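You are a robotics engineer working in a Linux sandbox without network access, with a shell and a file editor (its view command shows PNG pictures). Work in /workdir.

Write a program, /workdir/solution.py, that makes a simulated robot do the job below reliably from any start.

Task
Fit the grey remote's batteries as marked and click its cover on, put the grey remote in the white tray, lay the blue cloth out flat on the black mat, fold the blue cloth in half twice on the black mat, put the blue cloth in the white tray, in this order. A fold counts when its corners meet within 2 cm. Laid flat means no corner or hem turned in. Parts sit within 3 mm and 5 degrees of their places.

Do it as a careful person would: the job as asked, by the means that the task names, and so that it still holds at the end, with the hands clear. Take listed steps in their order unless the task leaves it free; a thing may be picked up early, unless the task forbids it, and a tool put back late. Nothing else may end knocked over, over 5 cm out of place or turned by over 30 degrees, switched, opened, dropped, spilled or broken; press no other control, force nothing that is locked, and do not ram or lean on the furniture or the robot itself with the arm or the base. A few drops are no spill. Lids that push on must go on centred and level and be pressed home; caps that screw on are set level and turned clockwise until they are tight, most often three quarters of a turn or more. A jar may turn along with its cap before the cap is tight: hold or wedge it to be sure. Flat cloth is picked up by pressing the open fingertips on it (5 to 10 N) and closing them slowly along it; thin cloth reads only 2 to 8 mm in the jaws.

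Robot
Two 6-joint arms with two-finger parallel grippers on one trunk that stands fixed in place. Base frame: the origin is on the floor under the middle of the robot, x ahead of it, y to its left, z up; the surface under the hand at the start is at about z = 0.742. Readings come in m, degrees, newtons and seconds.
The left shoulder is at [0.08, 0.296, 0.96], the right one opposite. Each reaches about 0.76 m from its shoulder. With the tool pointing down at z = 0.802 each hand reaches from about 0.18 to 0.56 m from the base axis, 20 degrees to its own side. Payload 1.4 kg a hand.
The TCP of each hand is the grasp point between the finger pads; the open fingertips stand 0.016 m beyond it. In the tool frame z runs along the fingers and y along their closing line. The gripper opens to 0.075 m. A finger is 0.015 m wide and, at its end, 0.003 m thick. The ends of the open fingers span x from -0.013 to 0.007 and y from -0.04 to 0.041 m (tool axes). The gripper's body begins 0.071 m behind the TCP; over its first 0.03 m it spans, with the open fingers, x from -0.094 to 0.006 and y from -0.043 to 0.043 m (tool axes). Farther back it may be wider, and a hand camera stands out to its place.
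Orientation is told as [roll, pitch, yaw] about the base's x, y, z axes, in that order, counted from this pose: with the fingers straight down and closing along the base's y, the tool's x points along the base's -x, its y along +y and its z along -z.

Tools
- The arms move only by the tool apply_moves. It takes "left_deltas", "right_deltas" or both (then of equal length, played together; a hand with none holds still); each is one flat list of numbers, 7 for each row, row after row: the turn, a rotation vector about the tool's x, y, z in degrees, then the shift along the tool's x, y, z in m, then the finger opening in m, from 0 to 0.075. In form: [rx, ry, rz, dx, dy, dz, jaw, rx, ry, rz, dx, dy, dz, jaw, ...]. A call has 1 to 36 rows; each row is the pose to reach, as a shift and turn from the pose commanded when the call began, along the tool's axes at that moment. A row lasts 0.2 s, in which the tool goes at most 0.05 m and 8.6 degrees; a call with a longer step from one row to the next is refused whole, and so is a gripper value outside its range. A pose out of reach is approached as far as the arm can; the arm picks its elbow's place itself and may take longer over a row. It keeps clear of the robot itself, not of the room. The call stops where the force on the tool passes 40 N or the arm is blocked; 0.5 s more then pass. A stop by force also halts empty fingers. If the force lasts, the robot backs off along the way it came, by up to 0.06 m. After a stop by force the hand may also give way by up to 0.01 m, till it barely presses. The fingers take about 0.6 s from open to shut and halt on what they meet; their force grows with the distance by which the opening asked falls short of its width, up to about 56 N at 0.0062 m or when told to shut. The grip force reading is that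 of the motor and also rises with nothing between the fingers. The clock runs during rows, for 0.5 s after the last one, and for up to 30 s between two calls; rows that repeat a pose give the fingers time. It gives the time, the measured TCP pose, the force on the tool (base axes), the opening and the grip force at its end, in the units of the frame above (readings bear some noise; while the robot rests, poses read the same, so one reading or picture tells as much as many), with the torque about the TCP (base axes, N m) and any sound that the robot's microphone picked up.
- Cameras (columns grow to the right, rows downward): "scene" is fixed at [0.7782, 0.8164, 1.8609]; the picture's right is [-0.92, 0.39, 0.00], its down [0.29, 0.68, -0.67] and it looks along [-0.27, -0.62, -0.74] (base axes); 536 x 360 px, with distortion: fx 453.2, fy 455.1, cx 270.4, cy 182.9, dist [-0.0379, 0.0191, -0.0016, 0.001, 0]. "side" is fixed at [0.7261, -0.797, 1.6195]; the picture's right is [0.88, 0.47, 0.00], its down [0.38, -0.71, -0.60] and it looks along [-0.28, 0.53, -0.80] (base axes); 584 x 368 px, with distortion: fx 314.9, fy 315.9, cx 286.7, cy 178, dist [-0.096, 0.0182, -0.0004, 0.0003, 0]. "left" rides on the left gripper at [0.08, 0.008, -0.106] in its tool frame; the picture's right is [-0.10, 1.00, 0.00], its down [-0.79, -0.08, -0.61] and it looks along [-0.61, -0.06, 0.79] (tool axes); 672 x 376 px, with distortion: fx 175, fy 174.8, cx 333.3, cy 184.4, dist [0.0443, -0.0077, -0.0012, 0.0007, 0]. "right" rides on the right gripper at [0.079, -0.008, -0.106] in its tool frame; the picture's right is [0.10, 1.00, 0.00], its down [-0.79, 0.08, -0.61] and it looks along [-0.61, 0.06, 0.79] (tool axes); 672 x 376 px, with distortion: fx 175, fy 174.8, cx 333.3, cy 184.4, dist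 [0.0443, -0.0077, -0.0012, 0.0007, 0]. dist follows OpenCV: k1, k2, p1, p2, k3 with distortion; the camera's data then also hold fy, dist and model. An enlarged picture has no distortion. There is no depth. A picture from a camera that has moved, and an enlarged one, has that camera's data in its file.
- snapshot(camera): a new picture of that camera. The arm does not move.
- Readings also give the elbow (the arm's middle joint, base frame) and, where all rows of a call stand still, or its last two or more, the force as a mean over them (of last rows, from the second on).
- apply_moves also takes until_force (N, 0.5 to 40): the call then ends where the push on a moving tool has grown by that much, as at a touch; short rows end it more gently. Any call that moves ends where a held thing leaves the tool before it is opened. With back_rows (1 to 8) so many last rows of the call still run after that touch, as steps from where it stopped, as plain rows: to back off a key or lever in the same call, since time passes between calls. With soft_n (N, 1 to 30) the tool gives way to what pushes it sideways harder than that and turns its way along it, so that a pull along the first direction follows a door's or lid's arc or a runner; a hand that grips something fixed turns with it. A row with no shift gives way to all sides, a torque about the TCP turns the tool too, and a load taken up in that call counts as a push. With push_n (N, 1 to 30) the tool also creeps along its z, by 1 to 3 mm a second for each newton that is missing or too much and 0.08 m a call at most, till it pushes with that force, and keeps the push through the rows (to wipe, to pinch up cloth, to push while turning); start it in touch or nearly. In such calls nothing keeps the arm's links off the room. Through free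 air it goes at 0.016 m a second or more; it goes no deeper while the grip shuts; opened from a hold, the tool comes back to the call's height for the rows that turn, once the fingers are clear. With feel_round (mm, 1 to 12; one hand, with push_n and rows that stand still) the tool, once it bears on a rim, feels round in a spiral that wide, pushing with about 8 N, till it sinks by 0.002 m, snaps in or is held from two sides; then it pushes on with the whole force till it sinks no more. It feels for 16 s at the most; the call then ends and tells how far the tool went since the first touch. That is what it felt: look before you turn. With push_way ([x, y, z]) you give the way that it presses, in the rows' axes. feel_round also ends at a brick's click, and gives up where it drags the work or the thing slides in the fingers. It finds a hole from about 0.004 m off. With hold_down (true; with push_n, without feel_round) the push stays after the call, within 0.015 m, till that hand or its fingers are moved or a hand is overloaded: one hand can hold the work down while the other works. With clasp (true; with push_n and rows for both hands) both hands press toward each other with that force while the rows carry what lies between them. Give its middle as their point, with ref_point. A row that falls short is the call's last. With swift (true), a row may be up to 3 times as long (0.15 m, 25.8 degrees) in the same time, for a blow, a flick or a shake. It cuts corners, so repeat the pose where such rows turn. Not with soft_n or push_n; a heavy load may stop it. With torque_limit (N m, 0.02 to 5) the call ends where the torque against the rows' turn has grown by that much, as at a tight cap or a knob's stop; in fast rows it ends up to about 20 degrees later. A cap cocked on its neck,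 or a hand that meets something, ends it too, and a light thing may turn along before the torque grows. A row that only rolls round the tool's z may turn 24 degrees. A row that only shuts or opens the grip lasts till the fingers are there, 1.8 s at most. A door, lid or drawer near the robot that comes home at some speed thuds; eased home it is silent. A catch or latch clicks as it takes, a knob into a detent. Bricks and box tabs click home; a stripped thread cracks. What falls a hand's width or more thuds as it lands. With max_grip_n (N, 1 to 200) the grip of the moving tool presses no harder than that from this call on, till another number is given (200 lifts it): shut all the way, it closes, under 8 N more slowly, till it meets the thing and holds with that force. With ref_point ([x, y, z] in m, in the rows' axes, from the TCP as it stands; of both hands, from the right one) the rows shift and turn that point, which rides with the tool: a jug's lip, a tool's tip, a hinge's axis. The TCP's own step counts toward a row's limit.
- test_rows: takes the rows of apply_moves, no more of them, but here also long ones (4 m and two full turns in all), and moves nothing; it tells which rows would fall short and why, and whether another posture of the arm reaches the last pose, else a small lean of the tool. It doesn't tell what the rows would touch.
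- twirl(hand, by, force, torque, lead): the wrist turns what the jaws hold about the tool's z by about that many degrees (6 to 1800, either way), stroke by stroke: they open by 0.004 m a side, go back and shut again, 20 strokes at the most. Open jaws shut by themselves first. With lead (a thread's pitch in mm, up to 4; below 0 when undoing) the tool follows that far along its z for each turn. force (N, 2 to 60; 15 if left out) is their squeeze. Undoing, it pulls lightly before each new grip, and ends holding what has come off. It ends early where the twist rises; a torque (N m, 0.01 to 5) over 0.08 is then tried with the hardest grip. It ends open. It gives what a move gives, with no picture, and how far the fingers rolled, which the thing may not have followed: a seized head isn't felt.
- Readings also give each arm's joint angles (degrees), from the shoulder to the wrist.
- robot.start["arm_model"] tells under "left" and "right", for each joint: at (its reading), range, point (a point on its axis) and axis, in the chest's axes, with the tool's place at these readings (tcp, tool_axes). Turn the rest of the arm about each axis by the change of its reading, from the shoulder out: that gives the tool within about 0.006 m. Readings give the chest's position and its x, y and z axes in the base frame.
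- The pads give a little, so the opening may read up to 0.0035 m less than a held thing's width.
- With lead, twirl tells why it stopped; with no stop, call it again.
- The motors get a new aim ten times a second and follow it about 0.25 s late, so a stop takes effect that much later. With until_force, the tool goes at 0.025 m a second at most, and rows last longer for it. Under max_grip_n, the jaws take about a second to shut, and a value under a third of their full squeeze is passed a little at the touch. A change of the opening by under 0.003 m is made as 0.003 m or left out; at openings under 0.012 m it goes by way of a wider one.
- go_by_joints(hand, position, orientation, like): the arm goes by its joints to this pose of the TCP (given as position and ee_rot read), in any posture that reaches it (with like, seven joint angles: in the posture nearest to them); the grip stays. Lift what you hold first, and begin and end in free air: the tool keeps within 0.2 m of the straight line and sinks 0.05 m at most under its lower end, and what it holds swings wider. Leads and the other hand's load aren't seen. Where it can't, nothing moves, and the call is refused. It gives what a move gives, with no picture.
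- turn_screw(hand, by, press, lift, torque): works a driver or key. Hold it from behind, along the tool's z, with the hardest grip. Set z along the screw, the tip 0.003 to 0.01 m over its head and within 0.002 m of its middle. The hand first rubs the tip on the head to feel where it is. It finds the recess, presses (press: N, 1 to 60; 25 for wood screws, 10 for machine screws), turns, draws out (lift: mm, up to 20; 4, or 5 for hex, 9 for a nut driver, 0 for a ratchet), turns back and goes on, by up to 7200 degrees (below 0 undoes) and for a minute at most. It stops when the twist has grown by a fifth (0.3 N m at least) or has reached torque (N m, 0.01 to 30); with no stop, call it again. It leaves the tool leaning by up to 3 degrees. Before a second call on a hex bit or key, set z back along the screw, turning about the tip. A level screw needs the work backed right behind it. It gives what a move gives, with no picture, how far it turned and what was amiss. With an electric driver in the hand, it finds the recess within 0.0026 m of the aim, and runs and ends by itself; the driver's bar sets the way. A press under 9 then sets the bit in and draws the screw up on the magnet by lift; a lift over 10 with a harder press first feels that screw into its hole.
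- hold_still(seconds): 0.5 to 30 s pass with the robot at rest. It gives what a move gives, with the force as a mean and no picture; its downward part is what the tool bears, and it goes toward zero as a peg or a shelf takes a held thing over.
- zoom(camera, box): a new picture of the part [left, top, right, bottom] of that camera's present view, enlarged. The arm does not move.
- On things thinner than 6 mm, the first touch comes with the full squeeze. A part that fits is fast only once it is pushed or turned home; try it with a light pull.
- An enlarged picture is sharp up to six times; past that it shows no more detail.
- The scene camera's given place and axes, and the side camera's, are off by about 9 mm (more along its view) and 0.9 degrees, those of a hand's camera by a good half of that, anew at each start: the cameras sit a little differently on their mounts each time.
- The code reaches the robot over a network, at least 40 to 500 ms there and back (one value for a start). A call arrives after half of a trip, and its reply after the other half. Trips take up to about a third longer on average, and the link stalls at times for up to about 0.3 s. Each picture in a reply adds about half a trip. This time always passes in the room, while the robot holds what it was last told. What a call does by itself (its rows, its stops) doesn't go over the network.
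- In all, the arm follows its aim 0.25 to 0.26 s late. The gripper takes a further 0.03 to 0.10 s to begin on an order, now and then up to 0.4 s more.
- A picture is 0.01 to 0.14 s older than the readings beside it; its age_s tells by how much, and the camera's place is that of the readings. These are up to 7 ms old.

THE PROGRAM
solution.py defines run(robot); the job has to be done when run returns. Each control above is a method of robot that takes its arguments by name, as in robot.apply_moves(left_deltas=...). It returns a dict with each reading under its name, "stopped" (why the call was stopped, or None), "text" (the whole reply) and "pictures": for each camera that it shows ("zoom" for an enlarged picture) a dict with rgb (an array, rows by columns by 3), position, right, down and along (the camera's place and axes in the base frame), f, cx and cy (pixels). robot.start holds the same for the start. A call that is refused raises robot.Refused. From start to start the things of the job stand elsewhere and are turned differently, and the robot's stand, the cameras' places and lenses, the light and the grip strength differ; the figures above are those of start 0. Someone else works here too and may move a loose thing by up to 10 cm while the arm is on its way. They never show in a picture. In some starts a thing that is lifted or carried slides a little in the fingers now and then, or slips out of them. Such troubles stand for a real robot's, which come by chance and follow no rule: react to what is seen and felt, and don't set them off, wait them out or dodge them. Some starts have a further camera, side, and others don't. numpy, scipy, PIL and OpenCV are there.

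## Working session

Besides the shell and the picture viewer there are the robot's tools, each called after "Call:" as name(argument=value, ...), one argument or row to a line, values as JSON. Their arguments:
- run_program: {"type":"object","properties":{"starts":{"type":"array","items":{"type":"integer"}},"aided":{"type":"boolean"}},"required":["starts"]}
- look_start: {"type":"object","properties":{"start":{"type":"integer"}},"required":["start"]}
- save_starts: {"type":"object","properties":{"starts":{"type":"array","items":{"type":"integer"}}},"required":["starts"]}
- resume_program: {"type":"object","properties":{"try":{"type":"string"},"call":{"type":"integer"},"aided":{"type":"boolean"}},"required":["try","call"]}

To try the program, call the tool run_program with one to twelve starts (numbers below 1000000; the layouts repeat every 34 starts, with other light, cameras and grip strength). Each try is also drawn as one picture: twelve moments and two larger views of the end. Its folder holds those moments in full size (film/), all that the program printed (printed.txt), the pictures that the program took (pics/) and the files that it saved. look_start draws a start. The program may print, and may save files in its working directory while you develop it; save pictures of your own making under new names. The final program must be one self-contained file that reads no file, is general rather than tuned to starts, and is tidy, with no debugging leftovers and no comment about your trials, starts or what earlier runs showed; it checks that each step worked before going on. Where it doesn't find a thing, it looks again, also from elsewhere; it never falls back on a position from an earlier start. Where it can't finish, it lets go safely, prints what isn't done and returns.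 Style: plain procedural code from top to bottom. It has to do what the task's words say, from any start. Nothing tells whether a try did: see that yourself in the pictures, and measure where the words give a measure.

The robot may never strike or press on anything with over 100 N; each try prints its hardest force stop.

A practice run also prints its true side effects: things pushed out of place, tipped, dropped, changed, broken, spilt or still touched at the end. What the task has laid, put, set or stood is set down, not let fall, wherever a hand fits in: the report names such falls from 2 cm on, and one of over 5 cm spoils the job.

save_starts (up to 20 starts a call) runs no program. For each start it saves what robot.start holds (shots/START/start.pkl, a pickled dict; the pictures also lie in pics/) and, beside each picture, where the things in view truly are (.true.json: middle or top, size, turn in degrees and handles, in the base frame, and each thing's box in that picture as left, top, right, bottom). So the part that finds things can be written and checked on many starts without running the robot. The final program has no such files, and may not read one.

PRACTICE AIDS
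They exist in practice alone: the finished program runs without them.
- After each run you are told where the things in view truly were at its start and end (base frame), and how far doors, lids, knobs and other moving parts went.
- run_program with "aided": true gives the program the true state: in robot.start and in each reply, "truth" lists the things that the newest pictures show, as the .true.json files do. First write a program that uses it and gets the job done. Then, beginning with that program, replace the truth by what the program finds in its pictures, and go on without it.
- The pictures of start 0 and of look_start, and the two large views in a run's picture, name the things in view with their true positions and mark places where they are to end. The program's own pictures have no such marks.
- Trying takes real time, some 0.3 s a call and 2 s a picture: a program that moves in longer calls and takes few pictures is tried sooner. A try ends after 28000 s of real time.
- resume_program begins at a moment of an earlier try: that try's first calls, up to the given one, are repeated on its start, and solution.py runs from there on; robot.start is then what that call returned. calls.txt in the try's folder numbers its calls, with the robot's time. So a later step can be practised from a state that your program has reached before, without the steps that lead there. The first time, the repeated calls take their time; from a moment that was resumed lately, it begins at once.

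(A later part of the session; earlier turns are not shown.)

```bash
cd /workdir; sed -n 1,330p src/50_remote.py
```

```text
# ---------------------------------------------------------------- picking and placing

# For each thing: the pieces that are fitted, the half size, how far a first guess may be off, the scores from which it
# counts as spotted and as made out, the fingertips' height in its frame, its width in the jaws, their opening and squeeze,
# and how it may lie on other things after a fall (height and pitch).
THINGS = {
    "remote": SimpleNamespace(pieces=REMOTE, half=(0.085, 0.024), spread=(4, 4, 3, 0.7, 0.7, 4), score=0.8, share=0.4,
                              tips=0.006, width=0.048, opening=0.07, squeeze=45, perches=((0.012, 8), (0.012, -8), (0.022, 15), (0.022, -15))),
    "cover": SimpleNamespace(pieces=COVER, half=(0.031, 0.024), spread=(4, 4, 3, 1, 1, 4), score=0.62, share=0.6,
                             tips=0.0035, width=0.048, opening=0.064, squeeze=35, perches=((0.008, 12), (0.008, -12))),
    "battery": SimpleNamespace(pieces=BATTERY, half=(0.025, 0.008), spread=(4, 4, 4, 0.01, 8, 8), score=0.3, share=0.65,
                               tips=-0.0035, width=0.0143, opening=0.026, squeeze=30, perches=((0.008, 0), (0.015, 0), (0.023, 0))),
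    "tray": SimpleNamespace(pieces=TRAY, half=(0.155, 0.105), spread=(15, 15, 1, 0.2, 0.2, 5), score=0.45, share=0.3)}
CARRY = 0.036  # things are carried this high above the table
SLOW = 0.014  # and by steps of this length
WIDE = (0.007, 0.004, 0.002, 0.001, 0.0006)  # the reaches of a fit that starts from a rough guess
TILT = 9  # a part goes into the remote one end first, at this angle


def vantage_poses(hand):
    """Places from which a hand's camera sees its side of the table, the strip along the robot's platform included."""
    side = SIDE[hand]
    poses = [tool([x, side * y, z], side * yaw, lean) for x, y, z, yaw, lean in (
        (0.34, 0.38, 0.98, -80, 0), (0.37, 0.1, 0.98, 65, 0), (0.3, 0.2, 1.0, -10, 15), (0.4, 0.4, 0.98, 100, 5), (0.38, 0.02, 0.96, -60, 15))]
    return [pose for pose in poses if room(hand, pose) > 1]


def table_cells(views):
    """The cells of the green top and of the mat, without the neighbouring tables."""
    grid = np.dstack([TABLE, np.full(TABLE.shape[:2], TABLE_Z)])
    green = sum(np.nan_to_num(sample(shades_of(view).green, project(view, grid))) > 0.06 for view in views) > 0
    green = cv2.morphologyEx(green.astype(np.uint8), cv2.MORPH_OPEN, np.ones((5, 5))) | within(S.mat, 0.22, 0.22)
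    _, labels, stats, _ = cv2.connectedComponentsWithStats(green)
    inside = carry(inv(S.mat), grid[labels == 1 + stats[1:, 4].argmax()])
    low, high = np.percentile(inside, 0.3, axis=0), np.percentile(inside, 99.7, axis=0)
    return within(S.mat @ shift((low + high) / 2), *(high - low)[:2] / 2)


def look_over(side=1):
    """Pictures of the mat and of the table to its left (1) or right (-1) from all cameras, as the arms stand."""
    area = box_corners((0.17, 0.7), (S.mat[1, 3] - 0.25 * side, S.mat[1, 3] + 0.55 * side), [TABLE_Z])
    return [look_closely(name, area) for name in S.fixed] + [look(hand) for hand in HANDS]


def spot(name, views):
    if name == "tray":
        return spot_tray(views, S.table & ~within(S.mat, 0.2, 0.2))
    if name == "cover":
        return spot_cover(views, S.table, S.place["remote"])
    if name == "battery":
        return spot_battery(views, S.table, [S.place["remote"] @ seat(slot) for slot in S.filled if slot])
    return spot_remote(views, S.table)


def search(hand, name):
    """Find a thing on the table, looking from more and more places."""
    for each in HANDS:
        rise(each, 0.86)
    park(OTHER[hand])
    views, matches = [], []
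    for pose in vantage_poses(hand):
        travel(hand, pose, pause=2)
        views = views + look_over(SIDE[hand])
        for trial in (views, views[-2:]):
            matches.append((*spot(name, trial), trial))
            DBG('search', name, np.round(place(matches[-1][0]), 3), round(yaw_of(matches[-1][0])), round(matches[-1][1], 2))
            if matches[-1][1] > THINGS[name].score:
                S.place[name], _, S.views = matches[-1]
                return S.place[name]
    pose, score, S.views = max(matches, key=lambda match: match[1])
    if score < 0.6 * THINGS[name].score:
        raise Failed(f"the {name} was not found")
    S.place[name] = pose
    return pose


def frame_of(name, pose, margin=0.012):
    half_x, half_y = np.add(THINGS[name].half, margin)
    return carry(pose, box_corners((-half_x, half_x), (-half_y, half_y), (0, 0.015)))


def upright(pose, up):
    """A battery's pose rolled about its axis so that its z is nearest to `up`."""
    local = pose[:3, :3].T @ up
    return pose @ turn(0, np.degrees(np.arctan2(-local[1], local[2])))


def make_out(name, view, pose):
    """The pose of a lying thing that fits the picture best, and the share of its edges that agree with it."""
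    thing, fits, sight_line = THINGS[name], [], place(view.pose) - place(pose)
    for up, pitch in ((0, 0), *(thing.perches if name in S.fallen else ())):
        spread = np.maximum(thing.spread, (4, 4, 4, 0, 5, 4) if up else 0)
        perched = shift(up * (Z + sight_line / sight_line[2]) / 2) @ pose @ turn(1, pitch)
        for guess in [perched] + [perched @ shift(sum(SLEEVE), 0, 0) @ turn(2, 180)] * (name == "battery"):
            guess = line_up([view], thing.pieces, guess, 0.012, (-6, -3, 0, 3, 6))
            fits.append((*fit_pose([view], thing.pieces, guess, spread, WIDE), up))
        if name == "remote":
            fits.append((*fit_pose([view], thing.pieces, fit_pose([view], [LABEL], guess, spread, WIDE)[0], spread, WIDE[2:]), up))
    DBG('  fit', name, [round(float(f[1]), 2) for f in fits])
    return max(fits, key=lambda fit: fit[1] - 0.05 * (fit[2] > 0) + (0.6 * cap_shows(view, fit[0]) if name == "battery" else 0))[:2]


def first(options, complaint):
    for option in options:
        return option
    raise Failed(complaint)


def can_lower(hand, pose):
    return all(reachable(hand, shift(0, 0, up) @ pose) for up in (0, 0.02, 0.04))


def grasps(hand, name, pose):
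    """The poses from which the hand can take a thing, the plainest first."""
    thing, found = THINGS[name], []
    for flip, pitch, roll in box_corners((0, 180), range(-36, 37, 6), range(-24, 25, 8) if name == "battery" else [0]):
        lift = 0.006 * abs(np.sin(np.radians(pitch))) + 0.005 * abs(np.sin(np.radians(roll)))
        grasp = pose @ shift(-0.004 if name == "remote" else 0, 0, 0) @ turn(0, roll) @ shift(0, 0, thing.tips + lift)
        grasp = grasp @ by_tips(tool([0, 0, 0], flip, pitch))
        q = joints_for(hand, grasp)
        if not np.isnan(q).any():
            found.append((abs(pitch) + 0.8 * abs(roll) + 0.03 * abs(q[5]) + 0.5 * max(40 - q[2], 0), grasp))
    found.sort(key=lambda entry: entry[0])
    return (grasp for _, grasp in found if can_lower(hand, grasp))


def in_hand(name, grasp, pose):
    held = inv(grasp) @ pose
    return upright(held, -Z) if name == "battery" else held


def plan(hand, name, pose, goals):
    """A grasp of the thing at `pose` with which the hand can also set it at one of the goals, and that goal."""
    for grasp in grasps(hand, name, pose) if len(goals) else ():
        for goal in goals:
            down, remote = goal @ inv(in_hand(name, grasp, pose)), S.place["remote"]
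            if name != "remote" and np.linalg.norm(carry(inv(remote), place(goal)) - BAY * X) < 0.02:
                tilted = shift(place(goal) + 0.03 * Z) @ twist(TILT * remote[:3, 1]) @ shift(-place(goal)) @ down
                label_hidden = name == "cover" and down[:3, 0] @ remote[:3, 0] > 0
                if label_hidden or not reachable(hand, tilted):
                    continue
            if can_lower(hand, down):
                return grasp, goal
    return None, None


def look_pose(hand, grasp, back, height):
    """A pose above a grasp from which the camera has a clear sight of the thing."""
    pose = shift(0, 0, height) @ grasp @ shift(back, 0, 0)
    pose = shift(max(0.2 - place(pose @ mount(hand))[0], 0), 0, 0) @ pose
    inward = unit(at_height(SHOULDER[hand] - place(pose), 0))
    options = (shift(k * inward) @ pose for k in (0, 0.015, -0.015, 0.03, -0.03, 0.05, -0.05))
    return first((option for option in options if reachable(hand, option, 2)), f"the {hand} hand cannot look there")


def sight(hand, name, goals=()):
    """Go over a thing and measure its pose closely, searching anew if it is no longer where it was seen."""
    for _ in range(3):
        pose = search(hand, name) if S.place.get(name) is None else S.place[name]
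        grasp = plan(hand, name, pose, goals)[0]
        if grasp is None:
            grasp = first(grasps(hand, name, pose), f"the {hand} hand cannot take the {name}")
        rise(hand, 0.8)
        glide(hand, look_pose(hand, grasp, 0.03 if name == "remote" else 0, 0.055), THINGS[name].opening, pause=2)
        view = look_closely(hand, frame_of(name, pose))
        pose, share = make_out(name, view, pose)
        keep_fit(view, [(pose, name)])
        S.place[name] = pose if share > THINGS[name].share else None
        if S.place[name] is not None:
            return view
    S.fallen.add(name)
    raise Failed(f"the {name} could not be made out closely")


def holds(hand, name):
    return THINGS[name].width - 0.005 < gap(hand) < THINGS[name].width + 0.003


def hover(hand, grasp, opening):
    glide(hand, shift(0, 0, 0.035) @ grasp, opening)
    go(hand, shift(0, 0, 0.018) @ grasp, step=0.01, pause=1)
    settle(hand, shift(0, 0, 0.018) @ grasp, 0.0015, 3)
    if np.linalg.norm((place(now(hand)) - place(grasp))[:2]) > 0.004:
        S.unsure.add(hand)
        raise Failed(f"the {hand} hand does not get to its place")


def seize(hand, name, pose, grasp, lift):
    """Lower the hovering hand round a thing, close the fingers and lift it."""
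    lowered = go(hand, grasp, step=0.005, pause=1)
    if lowered:
        settle(hand, grasp, 0.0018, 2); show(hand, 'at grasp')
    if not lowered or place(now(hand))[2] - grasp[2, 3] > 0.0035:
        S.fallen.add(name)
        raise Failed(f"a finger landed on something beside the {name}")
    grip(hand, 0, 1, max_grip_n=THINGS[name].squeeze)
    held = inv(now(hand)) @ pose
    held[1, 3] = 0
    S.load = SimpleNamespace(hand=hand, name=name, held=upright(held, -Z) if name == "battery" else held, back=now(hand))
    if not (holds(hand, name) and go(hand, shift(0, 0, lift) @ aim(hand), step=0.01) and holds(hand, name)):
        raise Failed(f"the {name} did not come up in the fingers")


def pick(hand, name, grasp, lift=CARRY):
    """Take up the thing that has just been sighted, after a last look at it."""
    thing, pose = THINGS[name], S.place[name]
    S.place[name] = None
    hover(hand, grasp, thing.opening)
    view = look_closely(hand, frame_of(name, pose))
    again, share = fit_pose([view], thing.pieces, pose, np.multiply(thing.spread, 0.4))
    keep_fit(view, [(again, name)]); DBG('  again', np.round(place(inv(pose) @ again) * 1000, 1), round(share, 2))
    in_sight = np.isfinite(sample(shades_of(view).light, project(view, frame_of(name, pose, -0.004)))).mean() > 0.7
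    if in_sight and share < thing.share / 2:
        raise Failed(f"the {name} has moved")
    better = shift(at_height(place(again) - place(pose), 0) * (share > thing.share))
    seize(hand, name, better @ pose, better @ grasp, lift)


def check_load():
    if not holds(S.load.hand, S.load.name):
        raise Failed(f"the {S.load.name} slipped out of the fingers")


def move_load(*poses, step, pause=0):
    go(S.load.hand, *poses, step=step, pause=pause)
    check_load()


def carry_to(pose):
    try:
        glide(S.load.hand, pose, pause=1, step=SLOW)
    finally:
        check_load()


def release(wider=0.01):
    hand, name, S.load = S.load.hand, S.load.name, None
    if not holds(hand, name):
        S.fallen.add(name)
    grip(hand, THINGS[name].width + wider, 1)
    rise(hand, 0.8)
    resync(hand)


def put_down(goal):
    """Carry the held thing to a place, see how it lies in the fingers by now, and set it down."""
    load = S.load
    carry_to(shift(0, 0, CARRY) @ goal @ inv(load.held))
    pose = now(load.hand) @ load.held
    view = look_closely(load.hand, frame_of(load.name, pose))
    pose, share = fit_pose([view], THINGS[load.name].pieces, pose, (5, 0.5, 2, 0.3, 3, 0.7), WIDE)
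    keep_fit(view, [(pose, load.name)]); DBG('  slid', np.round(place(inv(load.held) @ inv(now(load.hand)) @ pose) * 1000, 1))
    if share > THINGS[load.name].share / 2 and load.name != "battery":
        load.held = inv(now(load.hand)) @ pose
    down = goal @ inv(load.held)
    move_load(shift(0, 0, 0.026) @ down, shift(0, 0, -0.002) @ down, step=0.008, pause=1); show(load.hand, 'put down')
    S.place[load.name] = goal
    S.fallen.discard(load.name)
    release()


def recover():
    """After a mishap: take what is still held back to where it came from, let go and lift the hands clear."""
    load = S.load
    if load and holds(load.hand, load.name):
        try:
            rise(load.hand, load.back[2, 3] - TIP + CARRY)
            carry_to(shift(0, 0, CARRY) @ load.back)
            move_load(load.back, step=0.008, pause=1)
        except Failed as trouble:
            print(trouble)
    if load:
        release()
    for hand in HANDS:
        rise(hand, 0.84)


def attempt(step, *arguments, tries=8):
    """Do a step, starting it afresh after each mishap."""
    for again in range(tries):
        try:
            if again:
                recover()
            return step(*arguments)
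        except MISHAPS as trouble:
            print(f"{trouble}; trying again"); DBG('MISHAP', trouble if isinstance(trouble, Failed) else traceback.format_exc())
    raise Failed("too many mishaps")


def work_spots(name):
    """Free places for a thing, on the mat or beside it, lying across the left arm's reach, the handiest first."""
    bare = overhead(S.views, MAT_Z + 0.006)[3]
    taken = np.where(within(S.mat, 0.22, 0.22), bare < -0.3, (bare < 0.1) | ~S.table)
    taken &= ~within(S.place[name], *np.add(THINGS[name].half, 0.02))
    if name != "remote" and S.place.get("remote") is not None:
        taken |= within(S.place["remote"], 0.095, 0.035)
    taken = np.insert(TABLE[::2, ::2][cv2.erode(taken.astype(np.uint8), np.ones((3, 3)))[::2, ::2] > 0], 2, 0, 1)
    half, spots = np.array(THINGS[name].half), []
    for x, y, turned in box_corners(np.arange(0.24, 0.53, 0.02), np.arange(-0.14, 0.3, 0.02), (-110, -90, -70, 70, 90, 110)):
        pose = shift(x, y, 0) @ turn(2, heading([x, y, 0] - SHOULDER["left"]) + turned)
        on_mat = (np.abs(carry(inv(S.mat), frame_of(name, pose, 0.008))[:, :2]) < MAT_SIZE / 2).all(1)
        if on_mat.all() or not on_mat.any():
            pose[2, 3] = (MAT_Z if on_mat.all() else TABLE_Z) + RADIUS * (name == "battery")
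            spots.append((np.hypot(x - 0.36, y - 0.02) + 0.001 * abs(abs(turned) - 90) + 0.05 * ~on_mat.all(), pose))
    spots.sort(key=lambda entry: entry[0])
    free = (pose for _, pose in spots if not (np.abs(carry(inv(pose), taken)[:, :2]) < half + 0.025).all(1).any())
    return list(islice((pose for pose in free if name != "remote" or handy(pose)), 30))


def move_nearer(hand, name):
    """Move the thing that has just been sighted to a handy place."""
    grasp, goal = plan(hand, name, S.place[name], work_spots(name))
    if grasp is None:
        raise Failed(f"there is no free place for the {name}")
    pick(hand, name, grasp)
    put_down(goal)


def fetch(hand, name, goals):
    """Take a thing up so that it can be set at one of the goals, shifting it to a handier place first if need be."""
    for _ in range(2):
        sight(hand, name, goals)
        grasp, goal = plan(hand, name, S.place[name], goals)
        if grasp is not None:
            pick(hand, name, grasp)
            return goal
        move_nearer(hand, name)
    raise Failed(f"the {name} cannot be taken in a fitting way")
```

```bash
cd /workdir; sed -n 331,611p src/50_remote.py
```

```text
# ---------------------------------------------------------------- the remote

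def seat(slot):
    """A battery's place in the slot (1 or -1), turned as that slot's marks say."""
    return shift(BAY, slot * SLOT, SEAT) @ turn(2, 0 if S.marks[slot] > 0 else 180)


def handy(remote):
    """Whether the remote lies level, where the left hand can work on its bay from either end and the right one can take it."""
    bay = remote @ shift(BAY, 0, 0.03)
    level = remote[2, 2] > np.cos(np.radians(4)) and remote[2, 3] < MAT_Z + 0.008
    workable = all(can_lower("left", bay @ turn(1, tilt) @ tool([0, 0, 0], flip)) for flip in (0, 180) for tilt in (0, TILT))
    return level and workable and next(grasps("right", "remote", remote), None) is not None


def ready_remote():
    """Sight the remote and, if it doesn't lie handy, move it."""
    view = sight("left", "remote")
    on_mat = np.abs(carry(inv(S.mat), frame_of("remote", S.place["remote"], 0))[:, :2]).max() < MAT_SIZE / 2
    if not (handy(S.place["remote"]) and (on_mat or S.marks)):
        move_nearer("left", "remote")
        view = sight("left", "remote")
    return view


def lift_cover_off(spotted):
    """Take the cover off the remote, where it is hard to see, and put it down by itself."""
    x, y, _ = spotted
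    pose = S.place["remote"] @ (shift(np.clip(x, 0.035, 0.051), y / 2, 0.0115) if 0.008 < x < 0.078 else shift(x, y / 2, 0.022))
    grasp, goal = plan("left", "cover", pose, work_spots("cover"))
    if grasp is None:
        raise Failed("there is no free place for the cover")
    S.place["cover"] = None
    rise("left", 0.82)
    hover("left", grasp, OPEN)
    seize("left", "cover", pose, grasp, CARRY - 0.012)
    put_down(goal)


def draw_remote_away(point):
    """Slide the remote away from a point, holding it by the end that is farther from there."""
    sight("left", "remote")
    remote = S.place["remote"]
    local = carry(inv(remote), point)
    away = heading(remote[:3, :3] @ (np.clip(local, [-0.06, 0, 0], [0.06, 0, 0]) - local))
    grasp = first(grasps("left", "remote", remote @ shift(-0.045 if local[0] > -0.01 else 0.05, 0, 0)), "the remote cannot be taken")
    steps = [shift(0.05 * way(away + turned)) for turned in (0, 25, -25, 50, -50)]
    step = first((step for step in sorted(steps, key=lambda step: not handy(step @ remote)) if can_lower("left", step @ grasp)), "the remote is hemmed in")
    pick("left", "remote", grasp, 0.002)
    move_load(step @ aim("left"), step @ shift(0, 0, -0.002) @ aim("left"), step=0.006, pause=1)
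    S.place["remote"] = step @ remote
    release()


def separate(name):
    """Make room for the fingers, if a part has come to lie on the remote or against it."""
    thing = THINGS[name]
    if S.place.get(name) is None:
        search("left", name)
    if name == "battery" and name in S.fallen:
        sight("left", name)
    local = inv(S.place["remote"]) @ S.place[name]
    fingers = carry(local, box_corners(np.linspace(-0.03, 0.03, 5), np.linspace(-1, 1, 5) * (thing.opening / 2 + 0.01), [0]))
    on_top = (np.abs(place(local)[:2]) < [0.085, 0.018]).all(); DBG('  separate', np.round(place(local) * 1000))
    if on_top and name == "cover":
        lift_cover_off(place(local))
    elif not on_top and (np.abs(fingers[:, :2]) < THINGS["remote"].half).all(1).any():
        point = place(S.place.pop(name))
        draw_remote_away(point)
        ready_remote()


def read_slots():
    """Read the way round that each slot's drawing asks for, looking from more places till it is plain."""
    view = ready_remote()
    S.marks = {1: 0.0, -1: 0.0}
    for flip, back in ((0, 0), (180, 0), (0, 0.03), (180, 0.03), (0, -0.03)):
        for slot in S.marks:
            S.marks[slot] += read_marks(view, S.place["remote"], slot)
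        DBG('marks', S.marks)
        if min(np.abs(list(S.marks.values()))) > 0.12:
            return
        glide("left", look_pose("left", S.place["remote"] @ tool([BAY, 0, 0.025], flip), back, 0.04), pause=2)
        view = look_closely("left", frame_of("remote", S.place["remote"]))
        S.place["remote"], _ = make_out("remote", view, S.place["remote"])
    raise Failed("the marks in the remote could not be read")


def without(view, name, pose):
    """The same view, with what a held thing hides left out."""
    mask = np.zeros(view.rgb.shape[:2], np.uint8)
    half_x, half_y = THINGS[name].half
    cover_up(mask, view, carry(pose, box_corners((-half_x, half_x), (-half_y, half_y), (-0.006, 0.006) if name == "battery" else (0, 0.012))))
    seen = SimpleNamespace(pale=np.where(cv2.dilate(mask, np.ones((5, 5))), np.nan, shades_of(view).pale))
    return SimpleNamespace(pose=view.pose, lens=view.lens, shades=seen)


def look_past_load():
    """Pictures of the held part and the remote under it: one with the part, and all of them without it."""
    load, remote = S.load, S.place["remote"]
    part = now(load.hand) @ load.held
    frames = [np.vstack([frame_of(load.name, part, 0.005), carry(remote, box_corners((0.005, 0.09), (-0.025, 0.025), [0.015]))])]
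    if load.name == "cover":
        frames.append(carry(remote, box_corners((-0.06, 0.01), (-0.02, 0.02), [0.022])))
    views = [look_closely(load.hand, frame) for frame in frames]
    return views[0], [without(view, load.name, part) for view in views]


def locate_remote(views, guess, reach):
    """The remote's pose under the held part. The cover hides the bay, so there the label leads."""
    spread = (2, 2, 1.5, 0.3, 0.3, 1.5)
    if S.load.name == "cover":
        guess, _ = fit_pose(views, [LABEL], line_up(views, [LABEL], guess, reach, (-3, 0, 3)), spread)
        return fit_pose(views, OPEN_REMOTE, guess, spread, (0.0012, 0.0006))
    return fit_pose(views, OPEN_REMOTE, line_up(views, OPEN_REMOTE, guess, reach, (-3, 0, 3)), spread, (0.002, 0.001, 0.0006))


def measure_both():
    """Measure the held part and the remote under it in the same picture."""
    load = S.load
    view, bare = look_past_load()
    part, share = fit_pose([view], THINGS[load.name].pieces, now(load.hand) @ load.held, (3, 0.5, 1, 0.3, 2, 1), WIDE)
    remote, agreed = locate_remote(bare, S.place["remote"], 0.006)
    keep_fit(view, [(part, load.name), (remote, 'remote')])
    DBG('  over remote', np.round(place(inv(S.place['remote']) @ remote) * 1000, 1), round(agreed, 2), 'held', np.round(place(inv(now(load.hand)) @ part) * 1000, 1), round(share, 2))
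    if share < 0.28 or agreed < 0.35:
        S.place["remote"] = None
        raise Failed(f"the {load.name} or the remote is not where it should be")
    load.held, S.place["remote"] = in_hand(load.name, now(load.hand), part), remote


def over(goal, along, height, tilt):
    """The tool pose that holds the load near its place on the remote, with the end toward the remote's +x tilted down."""
    middle = shift(place(goal))
    return S.place["remote"] @ shift(along, 0, height) @ middle @ turn(1, tilt) @ inv(middle) @ goal @ inv(S.load.held)


def snapped():
    return any("snap" in sound or "click" in sound for sound in S.heard)


def lay_in(goal, short, force):
    """Dip one end of the held part into the bay, slide it up to the bay's end, level it, press on it and let go."""
    hand = S.load.hand
    carry_to(over(goal, -short, 0.028, 0))
    move_load(over(goal, -short, 0.028, TILT), step=0.008, pause=1)
    measure_both()
    move_load(over(goal, -short, 0.019, TILT), step=0.005, pause=1)
    settle(hand, over(goal, -short, 0.019, TILT), 0.0008, 4)
    check_load()
    move_load(over(goal, -short, 0.0105, TILT), step=0.003, pause=1); rec('dipped', goal)
    move_load(over(goal, 0.003, 0.0105, TILT), step=0.002); rec('slid', goal)
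    move_load(*(over(goal, 0.003 + 0.002 * k, 0.0105 - 0.006 * k, TILT * (1 - k)) for k in np.linspace(0.2, 1, 5)), step=0.03); rec('level', goal)
    move_load(over(goal, 0.003, -0.003, 0), step=0.002, pause=1); rec('down', goal)
    press(hand, force)
    press(hand, 0); rec('pressed %d' % force, goal)
    release(0.005)


def thumb(point, opening, force):
    """Press on a point of the remote with the fingertips."""
    poses = [S.place["remote"] @ shift(point) @ by_tips(tool([0, 0, 0], flip)) @ shift(0.003, 0, 0) for flip in (0, 180)]
    pose = min(poses, key=lambda pose: np.linalg.norm(twist_of(inv(aim("left")) @ pose)) + 999 * (not can_lower("left", pose)))
    glide("left", shift(0, 0, 0.03) @ pose, opening)
    go("left", shift(0, 0, 0.012) @ pose, step=0.006, pause=1)
    settle("left", shift(0, 0, 0.012) @ pose, 0.001, 4)
    go("left", shift(0, 0, -0.004) @ pose, step=0.003, pause=1); show("left", 'thumb')
    press("left", force); show("left", 'pressing')
    press("left", 0)
    rise("left", 0.8)
    resync("left")


def looks_filled(view, name, pose):
    """Whether red shows only where it should with a part at this pose: on a battery's minus half, and nowhere on the cover."""
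    def red_share(xs, ys, z):
        return (sample(shades_of(view).red, project(view, carry(pose, box_corners(xs, ys, [z])))) > 0.14).mean()

    if name == "cover":
        return red_share(np.linspace(-0.02, 0.02, 9), (-SLOT, SLOT), 0.009) < 0.15
    minus, plus = (red_share(np.linspace(0.015, 0.02, 4) * end, np.linspace(-0.005, 0.005, 7), 0.006) for end in (-1, 1)); DBG('  red', round(minus, 2), round(plus, 2))
    return minus > plus + 0.25


def laid_at(view, name, goal):
    """The pose of a part that was laid into the remote, or None, and how far its ends are from their places, in mm."""
    there, pieces = S.place["remote"] @ goal, THINGS[name].pieces
    spread = (1, 1, 4, 0.01, 3, 2) if name == "battery" else (2, 3, 3, 2, 3, 2)
    guesses = [line_up([view], pieces, shift(0, 0, up) @ there, 0.004) for up in (0, 0.006)]
    pose, share = max((fit_pose([view], pieces, guess, spread, WIDE[2:]) for guess in guesses), key=lambda fit: fit[1])
    ends = np.outer((-1, 1), X) * THINGS[name].half[0]
    off = 1000 * np.abs(carry(inv(there) @ pose, ends) - ends).max(0)
    keep_fit(view, [(pose, name), (S.place["remote"], 'remote')]); DBG('  fitted', name, np.round(place(inv(there) @ pose) * 1000, 1), np.round(off, 1), round(share, 2), snapped()); tparts()
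    return pose if share > 0.3 and looks_filled(view, name, pose) else None, off


def fit_part(name, slot):
    """Lay a battery into its slot (1 or -1) or the cover on the bay (0), and press it till it has clicked home."""
    goals, short, force, top, opening = (([seat(slot)], 0.0035, 8, SEAT + RADIUS, 0.005) if slot else
                                         ([LID, LID @ turn(2, 180)], 0.006, 18, 0.022, 0.025))
    if S.place.get("remote") is None:
        ready_remote()
    if slot not in S.filled:
        separate(name)
        goal = fetch("left", name, [S.place["remote"] @ goal for goal in goals])
        S.heard.clear()
        try:
            lay_in(shift(0, S.aside.pop(slot, 0), 0) @ inv(S.place["remote"]) @ goal, short, force)
        except Failed as trouble:
            if not S.load or holds("left", name):
                raise
            print(f"{trouble}; looking whether it has fallen into its place"); DBG('MISHAP', trouble)
            release()
        S.filled.append(slot)
    for presses in range(4):
        pose, off = laid_at(ready_remote(), name, goals[0])
        looks_home = pose is not None and (off[1] if slot and snapped() else off.max()) < 2.5
        if looks_home and presses >= (1 if snapped() else 3):
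            return S.fallen.discard(name)
        if presses == 3 or not snapped() and (pose is None or off[1] > 3 or off[2] > 12 - 4 * min(presses, 1)):
            break
        thumb([BAY, slot * SLOT, top], opening, 20 + 2 * presses)
    if slot or not snapped():
        if pose is not None and name not in S.fallen:
            S.aside[slot] = -0.6 * np.clip(carry(inv(S.place["remote"]), place(pose))[1] - slot * SLOT, -0.003, 0.003)
        S.filled.remove(slot)
        S.fallen.add(name)
        S.place[name] = pose
    raise Failed(f"the {name} is not home")


def see_tray(guess):
    """The tray's pose as the cameras now show it, with its x toward the end that is nearer to the right arm."""
    views = look_over(-1)
    guesses = [guess, spot("tray", views)[0]]
    tray, share = max((fit_pose(views, TRAY, guess, THINGS["tray"].spread, (0.025, 0.012, 0.006)) for guess in guesses), key=lambda fit: fit[1])
    keep_fit(views[-1], [(tray, 'tray')]); DBG('tray', place(tray), yaw_of(tray), share)
    if share < THINGS["tray"].share:
        raise Failed("the tray could not be made out")
    S.place["tray"] = tray if tray[:3, 0] @ (SHOULDER["right"] - place(tray)) > 0 else tray @ turn(2, 180)
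    return S.place["tray"]


def overlook_tray(tray):
    reach = unit(at_height(place(tray) - SHOULDER["right"], 0))
    options = (tool(at_height(place(tray) - reach * back, z), heading(reach), 5) for back in (0.03, 0.06, 0.1, 0.14) for z in (1.0, 0.95))
    travel("right", first((pose for pose in options if reachable("right", pose)), "the tray is out of reach"), pause=2)


def find_tray():
    """Spot the tray and fit its outline from above."""
    tray = search("right", "tray")
    overlook_tray(tray)
    return see_tray(tray)


def tray_has_moved():
    before = S.place["tray"]
    corners = frame_of("tray", before), frame_of("tray", see_tray(before))
    return np.linalg.norm(corners[0][:, None] - corners[1], axis=2).min(1).max() > 0.016


def stow_remote():
    """Set the remote across one end of the tray, the near one if the arm can."""
    tray = find_tray()
    goals = [tray @ shift(along, 0, 0.004) @ turn(2, yaw) for along in (0.103, 0.09, -0.103, 0.075, -0.08) for yaw in (90, -90)]
    for goals in (goals[:2], goals[:6], goals):
        if S.place.get("remote") is None:
            search("right", "remote")
        if plan("right", "remote", S.place["remote"], goals)[0] is not None:
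            break
    goal = fetch("right", "remote", goals)
    carry_to(shift(0, 0, CARRY) @ goal @ inv(S.load.held))
    if tray_has_moved():
        raise Failed("the tray has moved")
    put_down(goal)
    sight("right", "remote")
    inside = carry(inv(see_tray(tray)), frame_of("remote", S.place["remote"], 0))
    DBG('in tray', np.round(inside[::2], 3).tolist())
    if (np.abs(inside) > [0.155, 0.105, 0.03]).any():
        raise Failed("the remote does not lie in the tray")
```

```bash
cd /workdir; cat src/60_see.py src/70_hold.py
```

```text
# ---------------------------------------------------------------- seeing the cloth

CLOTH = 0.31  # the length of its sides
BLUE = 0.075  # from this share of blue on, a pixel shows the cloth


def square(middle, half):
    return at_height(middle, MAT_Z) + box_corners((-half, half), (-half, half), [0])


def blue_maps(views, grid):
    return np.array([sample(shades(view, 0.6).blue, project(view, grid)) for view in views])


def footprint(views):
    """The largest patch of the table that every camera which sees it shows as blue; None if there is none."""
    grid = np.dstack([TABLE, np.full(TABLE.shape[:2], MAT_Z + 0.002)])
    maps = blue_maps(views, grid)
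    blue = ~(maps < BLUE).any(0) & (maps > BLUE).any(0) & S.table
    count, labels, stats, _ = cv2.connectedComponentsWithStats(blue.astype(np.uint8))
    if count < 2 or stats[1:, 4].max() * CELL ** 2 < 0.04 * CLOTH ** 2:
        return None
    mask = labels == 1 + stats[1:, 4].argmax()
    contour = max(cv2.findContours(mask.astype(np.uint8), cv2.RETR_EXTERNAL, cv2.CHAIN_APPROX_NONE)[0], key=len)[::-1, 0]
    rim = grid[contour[:, 1], contour[:, 0]]
    rim = (np.roll(rim, 1, 0) + 2 * rim + np.roll(rim, -1, 0)) / 4
    length = np.r_[0, np.cumsum(np.linalg.norm(np.roll(rim, -1, 0) - rim, axis=1))]
    rim = np.column_stack([np.interp(np.arange(0, length[-1], CELL), length[:-1], rim[:, k], period=length[-1]) for k in range(3)])
    depth = cv2.distanceTransform(mask.astype(np.uint8), cv2.DIST_L2, 3)
    return SimpleNamespace(points=grid[mask], core=grid[depth > 0.6 * depth.max()], middle=grid[mask].mean(0), rim=rim,
                           corners=corners_of(rim), area=mask.sum() * CELL ** 2 / CLOTH ** 2)


def corners_of(rim):
    """The places where an outline juts out, counter-clockwise: their tip, inward way, angle and bluntness."""
    ahead, behind = unit(np.roll(rim, -10, 0) - rim), unit(np.roll(rim, 10, 0) - rim)
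    bend = 180 - np.degrees(np.arctan2(np.cross(ahead, behind)[:, 2], (ahead * behind).sum(1))) % 360
    bend += np.linspace(0, 1e-6, len(bend))
    corners = []
    for k in np.flatnonzero(bend > 25):
        if bend[k] == np.take(bend, range(k - 10, k + 11), mode="wrap").max():
            near, far = (np.take(rim, [k + n, k - n], 0, mode="wrap") for n in (4, 18))
            sides = unit(far - near)
            along = np.linalg.lstsq(np.column_stack([sides[0], -sides[1]]), near[1] - near[0], rcond=None)[0]
            corners.append(SimpleNamespace(tip=rim[k], inward=unit((far - rim[k]).sum(0)), blunt=np.linalg.norm(near[0] + along[0] * sides[0] - rim[k]),
                                           angle=np.degrees(np.arccos(np.clip(sides[0] @ sides[1], -1, 1)))))
    return corners


def stand_back():
    """Lift both hands to where their cameras overlook the mat."""
    paths, apart_way = {}, unit(at_height(place(aim("left")) - place(aim("right")), 0))
    for hand in HANDS:
        resync(hand)
        clear = reaching(hand, shift(0.03 * SIDE[hand] * apart_way + max(0.86 - fingertips(hand)[2], 0) * Z) @ aim(hand))
        point = at_height(place(S.mat) + [-0.17, 0.21 * SIDE[hand], 0], 1.03)
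        point = np.clip(point, [0.28, -0.38, 0], [0.34, 0.3, 2])
        overlook = leaning(hand, point, 0.7 * heading(place(S.mat) - point), 12 * unit(at_height(place(S.mat) - point, 0)))
        paths[hand] = swing(hand, *[clear] * reachable(hand, clear, 1), overlook)
    if not follow(paths, {hand: OPEN for hand in HANDS}, pause=2):
        raise Failed("an arm was stopped on its way")


def survey():
    """The cloth's footprint, if it lies on the mat or close to it."""
    stand_back()
    views = [look_closely(name, square(place(S.mat), 0.25)) for name in S.lens]
    cloth = footprint(views)
    draw_survey(cloth, views)
    return cloth if cloth and np.abs(carry(inv(S.mat), cloth.middle)[:2]).max() < 0.2 else None


def find_heap():
    """Find the cloth anywhere on the table, looking from more and more places."""
    for hand in HANDS:
        for pose in [None] + vantage_poses(hand):
            if pose is not None:
                park(OTHER[hand])
                travel(hand, pose, pause=2)
            views = [look(name) for name in S.lens]
            cloth = footprint(views)
            draw_survey(cloth, views)
            if cloth and cloth.area > 0.1:
                return cloth
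    raise Failed("the blue cloth was not found")


def blue_near(hand, guess, reach):
    """The points within reach of `guess` where the hand's camera shows the cloth."""
    steps = np.arange(-reach, reach, 0.001)
    grid = at_height(guess, MAT_Z + 0.002) + box_corners(steps, steps, [0])
    grid = grid[np.linalg.norm((grid - guess)[:, :2], axis=1) < reach]
    view = look_closely(hand, square(guess, reach)); LAST[:] = [view]
    return grid[blue_maps([view], grid)[0] > 0.11]


def tip_of(points, guess, inward):
    """The point near `guess` that juts out farthest against the way `inward`."""
    if len(points) < 50:
        raise Failed("the cloth is not where it was")
    return points[np.argsort(points @ inward + 0.1 * np.linalg.norm(points - guess, axis=1))[:5]].mean(0)


def four_corners(cloth):
    """The corners of the rectangle about the cloth, counter-clockwise from the near left one, and its own tips nearest to them."""
    box = np.insert(cv2.boxPoints(cv2.minAreaRect(cloth.rim[:, :2].astype(np.float32))), 2, cloth.middle[2], 1)
    angles = [(heading(point - cloth.middle) - 90) % 360 for point in box]
    box = box[np.argsort(angles)]
    return box, np.array([cloth.rim[np.linalg.norm(cloth.rim - point, axis=1).argmin()] for point in box])


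def is_rectangle(cloth, long, short, slack):
    """Whether the cloth lies on the mat as a rectangle with about these sides."""
    box, tips = four_corners(cloth)
    sides = np.linalg.norm(tips - np.roll(tips, 1, 0), axis=1)
    sides = np.roll(sides, int(sides[1] + sides[3] > sides[0] + sides[2]))
    fill = cloth.area * CLOTH ** 2 / cv2.contourArea(tips[:, :2].astype(np.float32))
    DBG('  rect', np.round(sides * 1000), 'fill %.2f' % fill, 'box', np.round(np.linalg.norm(box - tips, axis=1) * 1000))
    on_mat = np.abs(carry(inv(S.mat), cloth.rim)[:, :2]).max() < MAT_SIZE / 2
    return on_mat and np.abs(sides - [long, short] * 2).max() < slack and abs(fill - 1) < slack / short + 0.02


def flaws(cloth):
    """The corners that an outspread cloth's hems point to, how far it falls short of each, and how far the hems stray from straight."""
    box, hems, stray = four_corners(cloth)[0], [], []
    for start, end in zip(box, np.roll(box, -1, 0)):
        inward = np.cross(Z, unit(end - start))
        along, depth = (cloth.rim - start) @ (end - start) / np.linalg.norm(end - start) ** 2, (cloth.rim - start) @ inward
        hem = (np.abs(along - 0.5) < 0.38) & (depth < 0.1)
        slope, offset = np.polyfit(along[hem], depth[hem], 1)
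        hems.append((start + offset * inward, end - start + slope * inward))
        stray.append(np.abs(depth - offset - slope * along)[hem].max())
    corners = np.array([a + u * np.linalg.lstsq(np.column_stack([u, -v]), b - a, rcond=None)[0][0]
                        for (a, u), (b, v) in zip(np.roll(hems, 1, 0), hems)])
    short = [((corner - cloth.rim) @ unit(corner - corners.mean(0))).min() for corner in corners]
    return corners, np.array(short), max(stray)


def is_folded(cloth, times):
    """Whether the cloth lies on the mat, flat or folded in half once or twice. The longer it takes, the more curl may pass as flat."""
    if cloth is None or abs(cloth.area * 2 ** times - 1) > (0.25 if times else 0.12):
        return False
    if times:
        return is_rectangle(cloth, CLOTH / times, CLOTH / 2, 0.03)
    corners, short, stray = flaws(cloth)
    sides = np.linalg.norm(corners - np.roll(corners, 1, 0), axis=1); DBG('  flaws', np.round(short * 1000), round(stray * 1000), 'sides', np.round(sides * 1000), 'slack', round(S.slack * 1000))
    return is_rectangle(cloth, CLOTH, CLOTH, 0.04) and max(*short, stray, 0.75 * np.ptp(sides)) < S.slack


def top_tip(view, corner, ways):
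    """The tip of the uppermost layer about a corner: the innermost point from which fine lines run along both `ways`."""
    cell, length = 0.0004, 55
    steps = np.arange(-0.03, 0.075, cell)
    grid = at_height(corner, MAT_Z + 0.005) + steps[:, None, None] * ways[0] + steps[:, None] * ways[1]
    pixels = project(view, grid)
    light = np.log(sample(shades_of(view).light, pixels))
    on_cloth = cv2.dilate((sample(shades_of(view).blue, pixels) > 0.11).astype(np.uint8), np.ones((5, 5)))
    arms = []
    for image, where in ((light, on_cloth), (light.T, on_cloth.T)):
        slope = np.nan_to_num(np.gradient(cv2.GaussianBlur(image, (0, 0), sigmaX=2.5, sigmaY=0.8), axis=0))
        fine = np.abs(slope - cv2.GaussianBlur(slope, (0, 0), sigmaX=0.1, sigmaY=3))
        noise = np.median(fine[where > 0])
        lines = cv2.dilate(np.clip(fine / noise / 4 - 0.6, 0, 1) * where, np.ones((3, 1)))
        kernels = [cv2.line(np.zeros((2 * length + 1,) * 2, np.float32), (length, length), (2 * length, length + k), 1 / length) for k in range(-18, 19, 2)]
        arms.append(np.max([cv2.filter2D(lines, -1, kernel, borderType=cv2.BORDER_CONSTANT) for kernel in kernels], axis=0))
    score = np.minimum(arms[0], arms[1].T)
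    peaks = (score == cv2.dilate(score, np.ones((15, 15)))) & (score > 0.6)
    best = np.unravel_index(np.argmax(np.where(peaks, score + 12 * (steps[:, None] + steps), -9)), score.shape); LAST[:] = [light, lines.T, score, best]
    return grid[best] - 0.0015 * (ways[0] + ways[1]) if peaks.any() else None


# ---------------------------------------------------------------- handling the cloth

OUTSIDE = 0.009  # to scoop up a hem, one fingertip comes down this far outside it and the other on the cloth
LAYER = 0.0008  # the height that each further layer adds under a fingertip
LENGTH = 0.285  # the cloth hangs this far down from two hands that hold its hem


def tips_of(pose):
    return carry(pose, [0, 0, TIP])


def swung(pose, tilt):
    """A pose turned about its fingertips, so that they point along `tilt` by as many degrees more as it is long."""
    return shift(tips_of(pose)) @ twist(np.cross(tilt, Z)) @ shift(-tips_of(pose)) @ pose


def reaching(hand, pose, margin=2):
    """A pose swung outward as far as the arm's reach demands."""
    out = unit(at_height(tips_of(pose) - SHOULDER[hand], 0))
    enough = next((lean for lean in range(0, 121, 8) if room(hand, swung(pose, lean * out)) > margin), 0)
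    options = (swung(pose, lean * out) for lean in range(max(enough - 7, 0), enough + 1))
    return next((option for option in options if room(hand, option) > margin), pose)


def leaning(hand, point, yaw, tilt=np.zeros(3)):
    """The pose with the fingertips at a point, as near to this yaw and tilt as the arm can."""
    azimuth = heading(point - SHOULDER[hand])
    return reaching(hand, swung(by_tips(tool(point, azimuth + np.clip(wrap(yaw - azimuth), -100, 100))), tilt), 5)


def arms_apart(poses):
    return apart(*(np.vstack(balls(hand, joints_for(hand, pose))) for hand, pose in poses.items()))


def pinch_pose(hand, point, yaw):
    """The most upright pose of this yaw with both fingertips on the table about a point; None if there is none."""
    if abs(wrap(yaw - heading(point - SHOULDER[hand]))) < 110:
        for lean in sorted(range(-20, 55, 5), key=abs):
            pose = by_tips(tool(at_height(point, MAT_Z) + 0.007 * abs(np.sin(np.radians(lean))) * (Z + way(yaw)), yaw, lean))
            if reachable(hand, pose, 5):
                return pose
    return None


def scoop_at(corner, yaw, depth=0.031, opening=0.04, layers=1):
    """A way to take a corner: the fingers close along `inward`, on a line that passes `depth` behind its tip."""
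    inward = way(yaw + 90) * np.copysign(1, way(yaw + 90) @ corner.inward)
    return SimpleNamespace(tip=corner.tip, behind=corner.inward, yaw=yaw, inward=inward, depth=depth, opening=opening, layers=layers)


def scoop_pose(hand, points, scoop):
    through = scoop.tip + scoop.depth * scoop.behind
    ahead, aside = (points - through) @ scoop.inward, (points - through) @ way(scoop.yaw)
    hem = ahead[(np.abs(aside) < 0.009) & (ahead > -scoop.depth - 0.015)].min(initial=0)
    return pinch_pose(hand, through + (hem - OUTSIDE + scoop.opening / 2) * scoop.inward, scoop.yaw)


def check_holds(done):
    if min(gap(hand) for hand in S.holds) < 0.0008:
        raise Failed("the cloth slipped out of the fingers")
    if not done:
        raise Failed("an arm was stopped while it led the cloth")


def nip(hand, pose, opening, inward=np.zeros(3), layers=1):
    """Press the open fingertips on the table, close them slowly along it and lift what they have caught a little.

    The finger on the side `inward` pins the layers where it is, and the hand rolls so that the other one stays down
    on the table and takes them all along. Returns where the fingertips met, or None if they are empty."""
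    def closed_to(jaw, up=0.0):
        roll = np.degrees(np.arctan(LAYER * (layers - 1) / max(jaw + 0.003, 0.016)))
        return reaching(hand, shift(inward * (opening - jaw) / 2 + up * Z) @ swung(pose, roll * inward))

    glide(hand, closed_to(opening, 0.06), opening)
    go(hand, closed_to(opening, 0.012), step=0.012, pause=1)
    settle(hand, closed_to(opening, 0.012), 0.002, 2, 0.004)
    if np.linalg.norm((tips_of(now(hand)) - tips_of(pose))[:2]) > 0.012:
        raise Failed(f"the {hand} hand cannot get at the cloth")
    go(hand, closed_to(opening, -0.003), step=0.005, pause=1); peek(hand)
    press(hand, 8)
    start, bias = S.link[hand].copy(), 4.5; drifts = []
    origin = place(now(hand)) - place(closed_to(opening))
    for jaw in (*np.arange(opening - 0.006, 0.011, -0.006), 0.004, 0):
        push = bearing(hand, start, bias * inward - 8 * Z) - joints_for(hand, closed_to(opening))
        play({hand: [joints_for(hand, closed_to(jaw)) + push]}, {hand: jaw}, max_grip_n=200)
        drift = (place(now(hand)) - origin - place(closed_to(gap(hand)))) @ inward; drifts.append(round(drift * 1000, 1))
        bias = np.clip(4.5 - 600 * drift, 2, 8)
    grip(hand, 0, max_grip_n=45); off = (place(now(hand)) - place(closed_to(0))) * 1000
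    met = tips_of(now(hand))
    press(hand, 0)
    go(hand, closed_to(0, 0.012), step=0.006)
    resync(hand); peek(hand); DBG('  nip', hand, opening, 'gap', gap(hand), 'in %.0f up %.0f' % (off @ inward, off[2]), drifts)
    return met if gap(hand) > 0.0008 else None


def above(hand, pose, subject, height=0.075):
    """A pose above a pinch from which the camera also sees the point `subject`."""
    backward = unit(at_height(pose[:3, 0], 0))
    return reaching(hand, shift(height * Z + max((subject - tips_of(pose)) @ backward - 0.012, 0) * backward) @ pose)


def look_at_corner(hand, pose, tip, inward, leeway, reach=0.05, jaw=None):
    """Look closely at a corner from above a pose. Returns its tip and the cloth's points about it."""
    rise(hand, MAT_Z + 0.07)
    travel(hand, above(hand, pose, tip), jaw, pause=1)
    points = blue_near(hand, tip, reach)
    found = tip_of(points[np.linalg.norm(points - tip, axis=1) < 0.05], tip, inward); PEEK[0] and mark(LAST[0], [tip, found])
    if np.linalg.norm(found - tip) > leeway:
        raise Failed("the cloth has moved")
    return found, points


def take(hand, cloth, scoop, leeway=0.035):
    """Scoop up a corner, after a close look at where it lies by now. Returns how wide a hem the fingers hold."""
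    points = cloth.points
    for _ in range(3):
        pose = scoop_pose(hand, points, scoop)
        if pose is None:
            break
        scoop.tip, points = look_at_corner(hand, pose, scoop.tip, scoop.behind, leeway, 0.04 + scoop.depth, scoop.opening)
        pose = scoop_pose(hand, points, scoop)
        met = None if pose is None else nip(hand, pose, scoop.opening, scoop.inward, scoop.layers)
        if met is not None:
            S.holds.append(hand)
            return (met - tips_of(pose)) @ scoop.inward + scoop.opening / 2 - OUTSIDE
        scoop.opening, scoop.depth, leeway = min(scoop.opening + 0.01, OPEN), scoop.depth + 0.004, 0.04
    raise Failed("the cloth could not be pinched")


def station(point, height, facing, span=0.0, roll=0.0):
    """Where the cloth is held up: across the way `facing`, with the hands `span` apart and their tips swung that way by `roll`."""
    return np.r_[at_height(point, MAT_Z + height), facing, span, roll]


def hold_poses(row, hands):
    """The poses of the holding hands at a station. Two hands lean away from each other when they are close."""
    middle, facing, span, roll = row[:3], *row[3:]
    poses = {}
    for hand in hands:
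        across = SIDE[hand] * way(facing + 90) * (len(hands) - 1)
        yaw = facing + 90 * SIDE[hand] * (1 if len(hands) == 1 else -1)
        for less in np.arange(roll, -1, -4):
            poses[hand] = leaning(hand, middle + across * span / 2, yaw, less * way(facing) - across * np.interp(span, (0.12, 0.27), (42, 0)))
            if reachable(hand, poses[hand], clear=0.019):
                break
    return poses


def start_leading(height, least_x=0.0):
    """Bring the holding hands into their carrying attitudes, at a height above where they stand."""
    tips = np.array([fingertips(hand) for hand in HANDS if hand in S.holds])
    facing = heading(tips[0] - tips[-1]) - 90 if len(tips) > 1 else heading(aim(S.holds[0])[:3, 1]) - 90 - 90 * SIDE[S.holds[0]]
    S.station = station(np.maximum(tips.mean(0), [least_x, -1, 0]), height, wrap(facing), 0.95 * np.linalg.norm(tips[0] - tips[-1]))
    done = follow(together({hand: swing(hand, pose, step=0.02) for hand, pose in hold_poses(S.station, S.holds).items()}))
    check_holds(done)


def lead(*stations, step=0.025, pause=0):
    """Lead the held cloth through stations."""
    paths, start = {hand: [] for hand in S.holds}, S.station
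    for goal in stations:
        goal = np.r_[goal[:3], start[3] + wrap(goal[3] - start[3]), goal[4:]]
        count = int(np.linalg.norm((goal - start) * [1, 1, 1, 0.004, 1, 0.002]) / step) + 1
        for row in np.linspace(start, goal, count + 1)[1:]:
            for hand, pose in hold_poses(row, S.holds).items():
                paths[hand] += track(hand, [pose])
        start = goal
    S.station = start
    check_holds(follow(paths, pause=pause))


def measured_span():
    return np.linalg.norm(tips_of(now("left")) - tips_of(now("right")))


def stretch():
    """Draw the hands apart till the cloth holds them back, and return the span at which it is just taut."""
    for span in np.arange(S.station[4] + 0.015, 0.43, 0.018):
        lead(np.r_[S.station[:4], span, 0], pause=1)
        if measured_span() < span - 0.012:
            break
    DBG('   span', round(measured_span(), 3))
    return measured_span() - 0.004


def let_go(backward=1):
    """Open the fingers a little and draw them off, away from the cloth, so that the hem unrolls."""
    back = -backward * way(S.station[3])
    ways = [hold_poses(np.r_[S.station[:3] + far * back + up * Z, S.station[3:5], part * S.station[5]], S.holds)
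            for far, up, part in ((0.015, 0.012, 1), (0.02, 0.06, 0.5))]
    hands, S.holds = S.holds, []
    play({hand: [S.command[hand]] * 2 for hand in hands}, {hand: max(gap(hand) + 0.012, 0.016) for hand in hands})
    follow(together({hand: swing(hand, *(poses[hand] for poses in ways), step=0.012) for hand in hands}))


def give_up_holds():
    """After a mishap: lower what is still held onto the mat, let go and lift the hands clear."""
    S.holds = [hand for hand in S.holds if gap(hand) > 0.0008]
    try:
        height = max([fingertips(hand)[2] - MAT_Z for hand in S.holds], default=0)
        if height > 0.04:
            for hand in set(HANDS) - set(S.holds):
                rise(hand, 0.9)
                park(hand)
            start_leading(height)
            lead(station(work_middle(), height, *S.station[3:5]), station(work_middle(), 0.03, *S.station[3:5]))
    except Failed as trouble:
        print(trouble)
    S.holds = []
    play({hand: [S.command[hand]] * 2 for hand in HANDS}, {hand: 0.04 for hand in HANDS})
    for hand in sorted(HANDS, key=lambda hand: -fingertips(hand)[2]):
        rise(hand, 0.8)


def splay(hand, pose):
    """Flatten the ridge that a pinch has left: press on either side of it and open the fingers."""
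    glide_or_fail(hand, shift(0, 0, 0.05) @ pose, shift(0, 0, 0.015) @ pose, jaw=0.03, step=0.012, pause=1)
    glide_or_fail(hand, pose, step=0.005, pause=1)
    press(hand, 7)
    play({hand: [S.command[hand]] * 10}, {hand: np.linspace(0.03, OPEN, 10)})
    unpin(hand)


def slanted(hand, point, height, lean=45):
    """A pose in which the hand leans back toward its shoulder, out of the other one's way."""
    out = heading(point - SHOULDER[hand])
    return leaning(hand, at_height(point, MAT_Z + height), out, lean * way(out))


def glide_or_fail(hand, *poses, **options):
    if not go(hand, *poses, **options):
        raise Failed(f"the {hand} hand was stopped on the cloth")


def pin(hand, point):
    """Hold the cloth down with the closed fingertips."""
    rise(hand, MAT_Z + 0.06)
    glide(hand, slanted(hand, point, 0.06), 0)
    glide_or_fail(hand, slanted(hand, point, 0.001), step=0.008, pause=1)
    if not press(hand, 10):
        press(hand, 7)


def unpin(hand, height=0.08):
    press(hand, 0)
    rise(hand, MAT_Z + height)


def stroking(hand, point, along, depth=0.003):
    """The pose in which the closed fingertips bear lightly on a point, broadside to the way `along`."""
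    azimuth = heading(point - SHOULDER[hand])
    return leaning(hand, at_height(point, MAT_Z - depth), azimuth + wrap(heading(along) + 90 - azimuth, 180))


def touch_down(hand, pose):
    glide(hand, reaching(hand, shift(0, 0, 0.045) @ pose), 0)
    glide_or_fail(hand, shift(0, 0, 0.017) @ pose, step=0.012)
    glide_or_fail(hand, pose, step=0.005, pause=1)


def stroke(hand, start, end):
    """Draw the closed fingertips over the cloth, from one pose on the mat to another."""
    touch_down(hand, start)
    glide_or_fail(hand, end, step=0.007)
    rise(hand, MAT_Z + 0.05)


def slide_top(hand, point, by):
    """Take the uppermost layer along under the closed fingertips."""
    touch_down(hand, stroking(hand, point, by, 0.007))
    goal = tips_of(now(hand)) + by
    for _ in range(3):
        rest_of_way = at_height(goal - tips_of(now(hand)), 0)
        if np.linalg.norm(rest_of_way) < 0.0015:
            break
        glide_or_fail(hand, shift(rest_of_way) @ aim(hand), step=0.003, pause=1)
    DBG('  slid', hand, np.round(by[:2] * 1000), 'rest', np.round((goal - tips_of(now(hand)))[:2] * 1000))
    unpin(hand, 0.05); tc('slid')


def see_top(hand, corner, ways):
    """Look for the uppermost layer's tip at a corner whose hems run the two `ways`, the first away from the robot."""
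    rise(hand, MAT_Z + 0.05)
    glide(hand, leaning(hand, at_height(corner + 0.05 * ways[0], MAT_Z + 0.05), heading(ways[0])), OPEN, pause=2)
    view = look_closely(hand, square(corner + 0.018 * (ways[0] + ways[1]), 0.04))
    tip = top_tip(view, corner, ways); keep_top(view, corner, ways, tip)
    return tip
```

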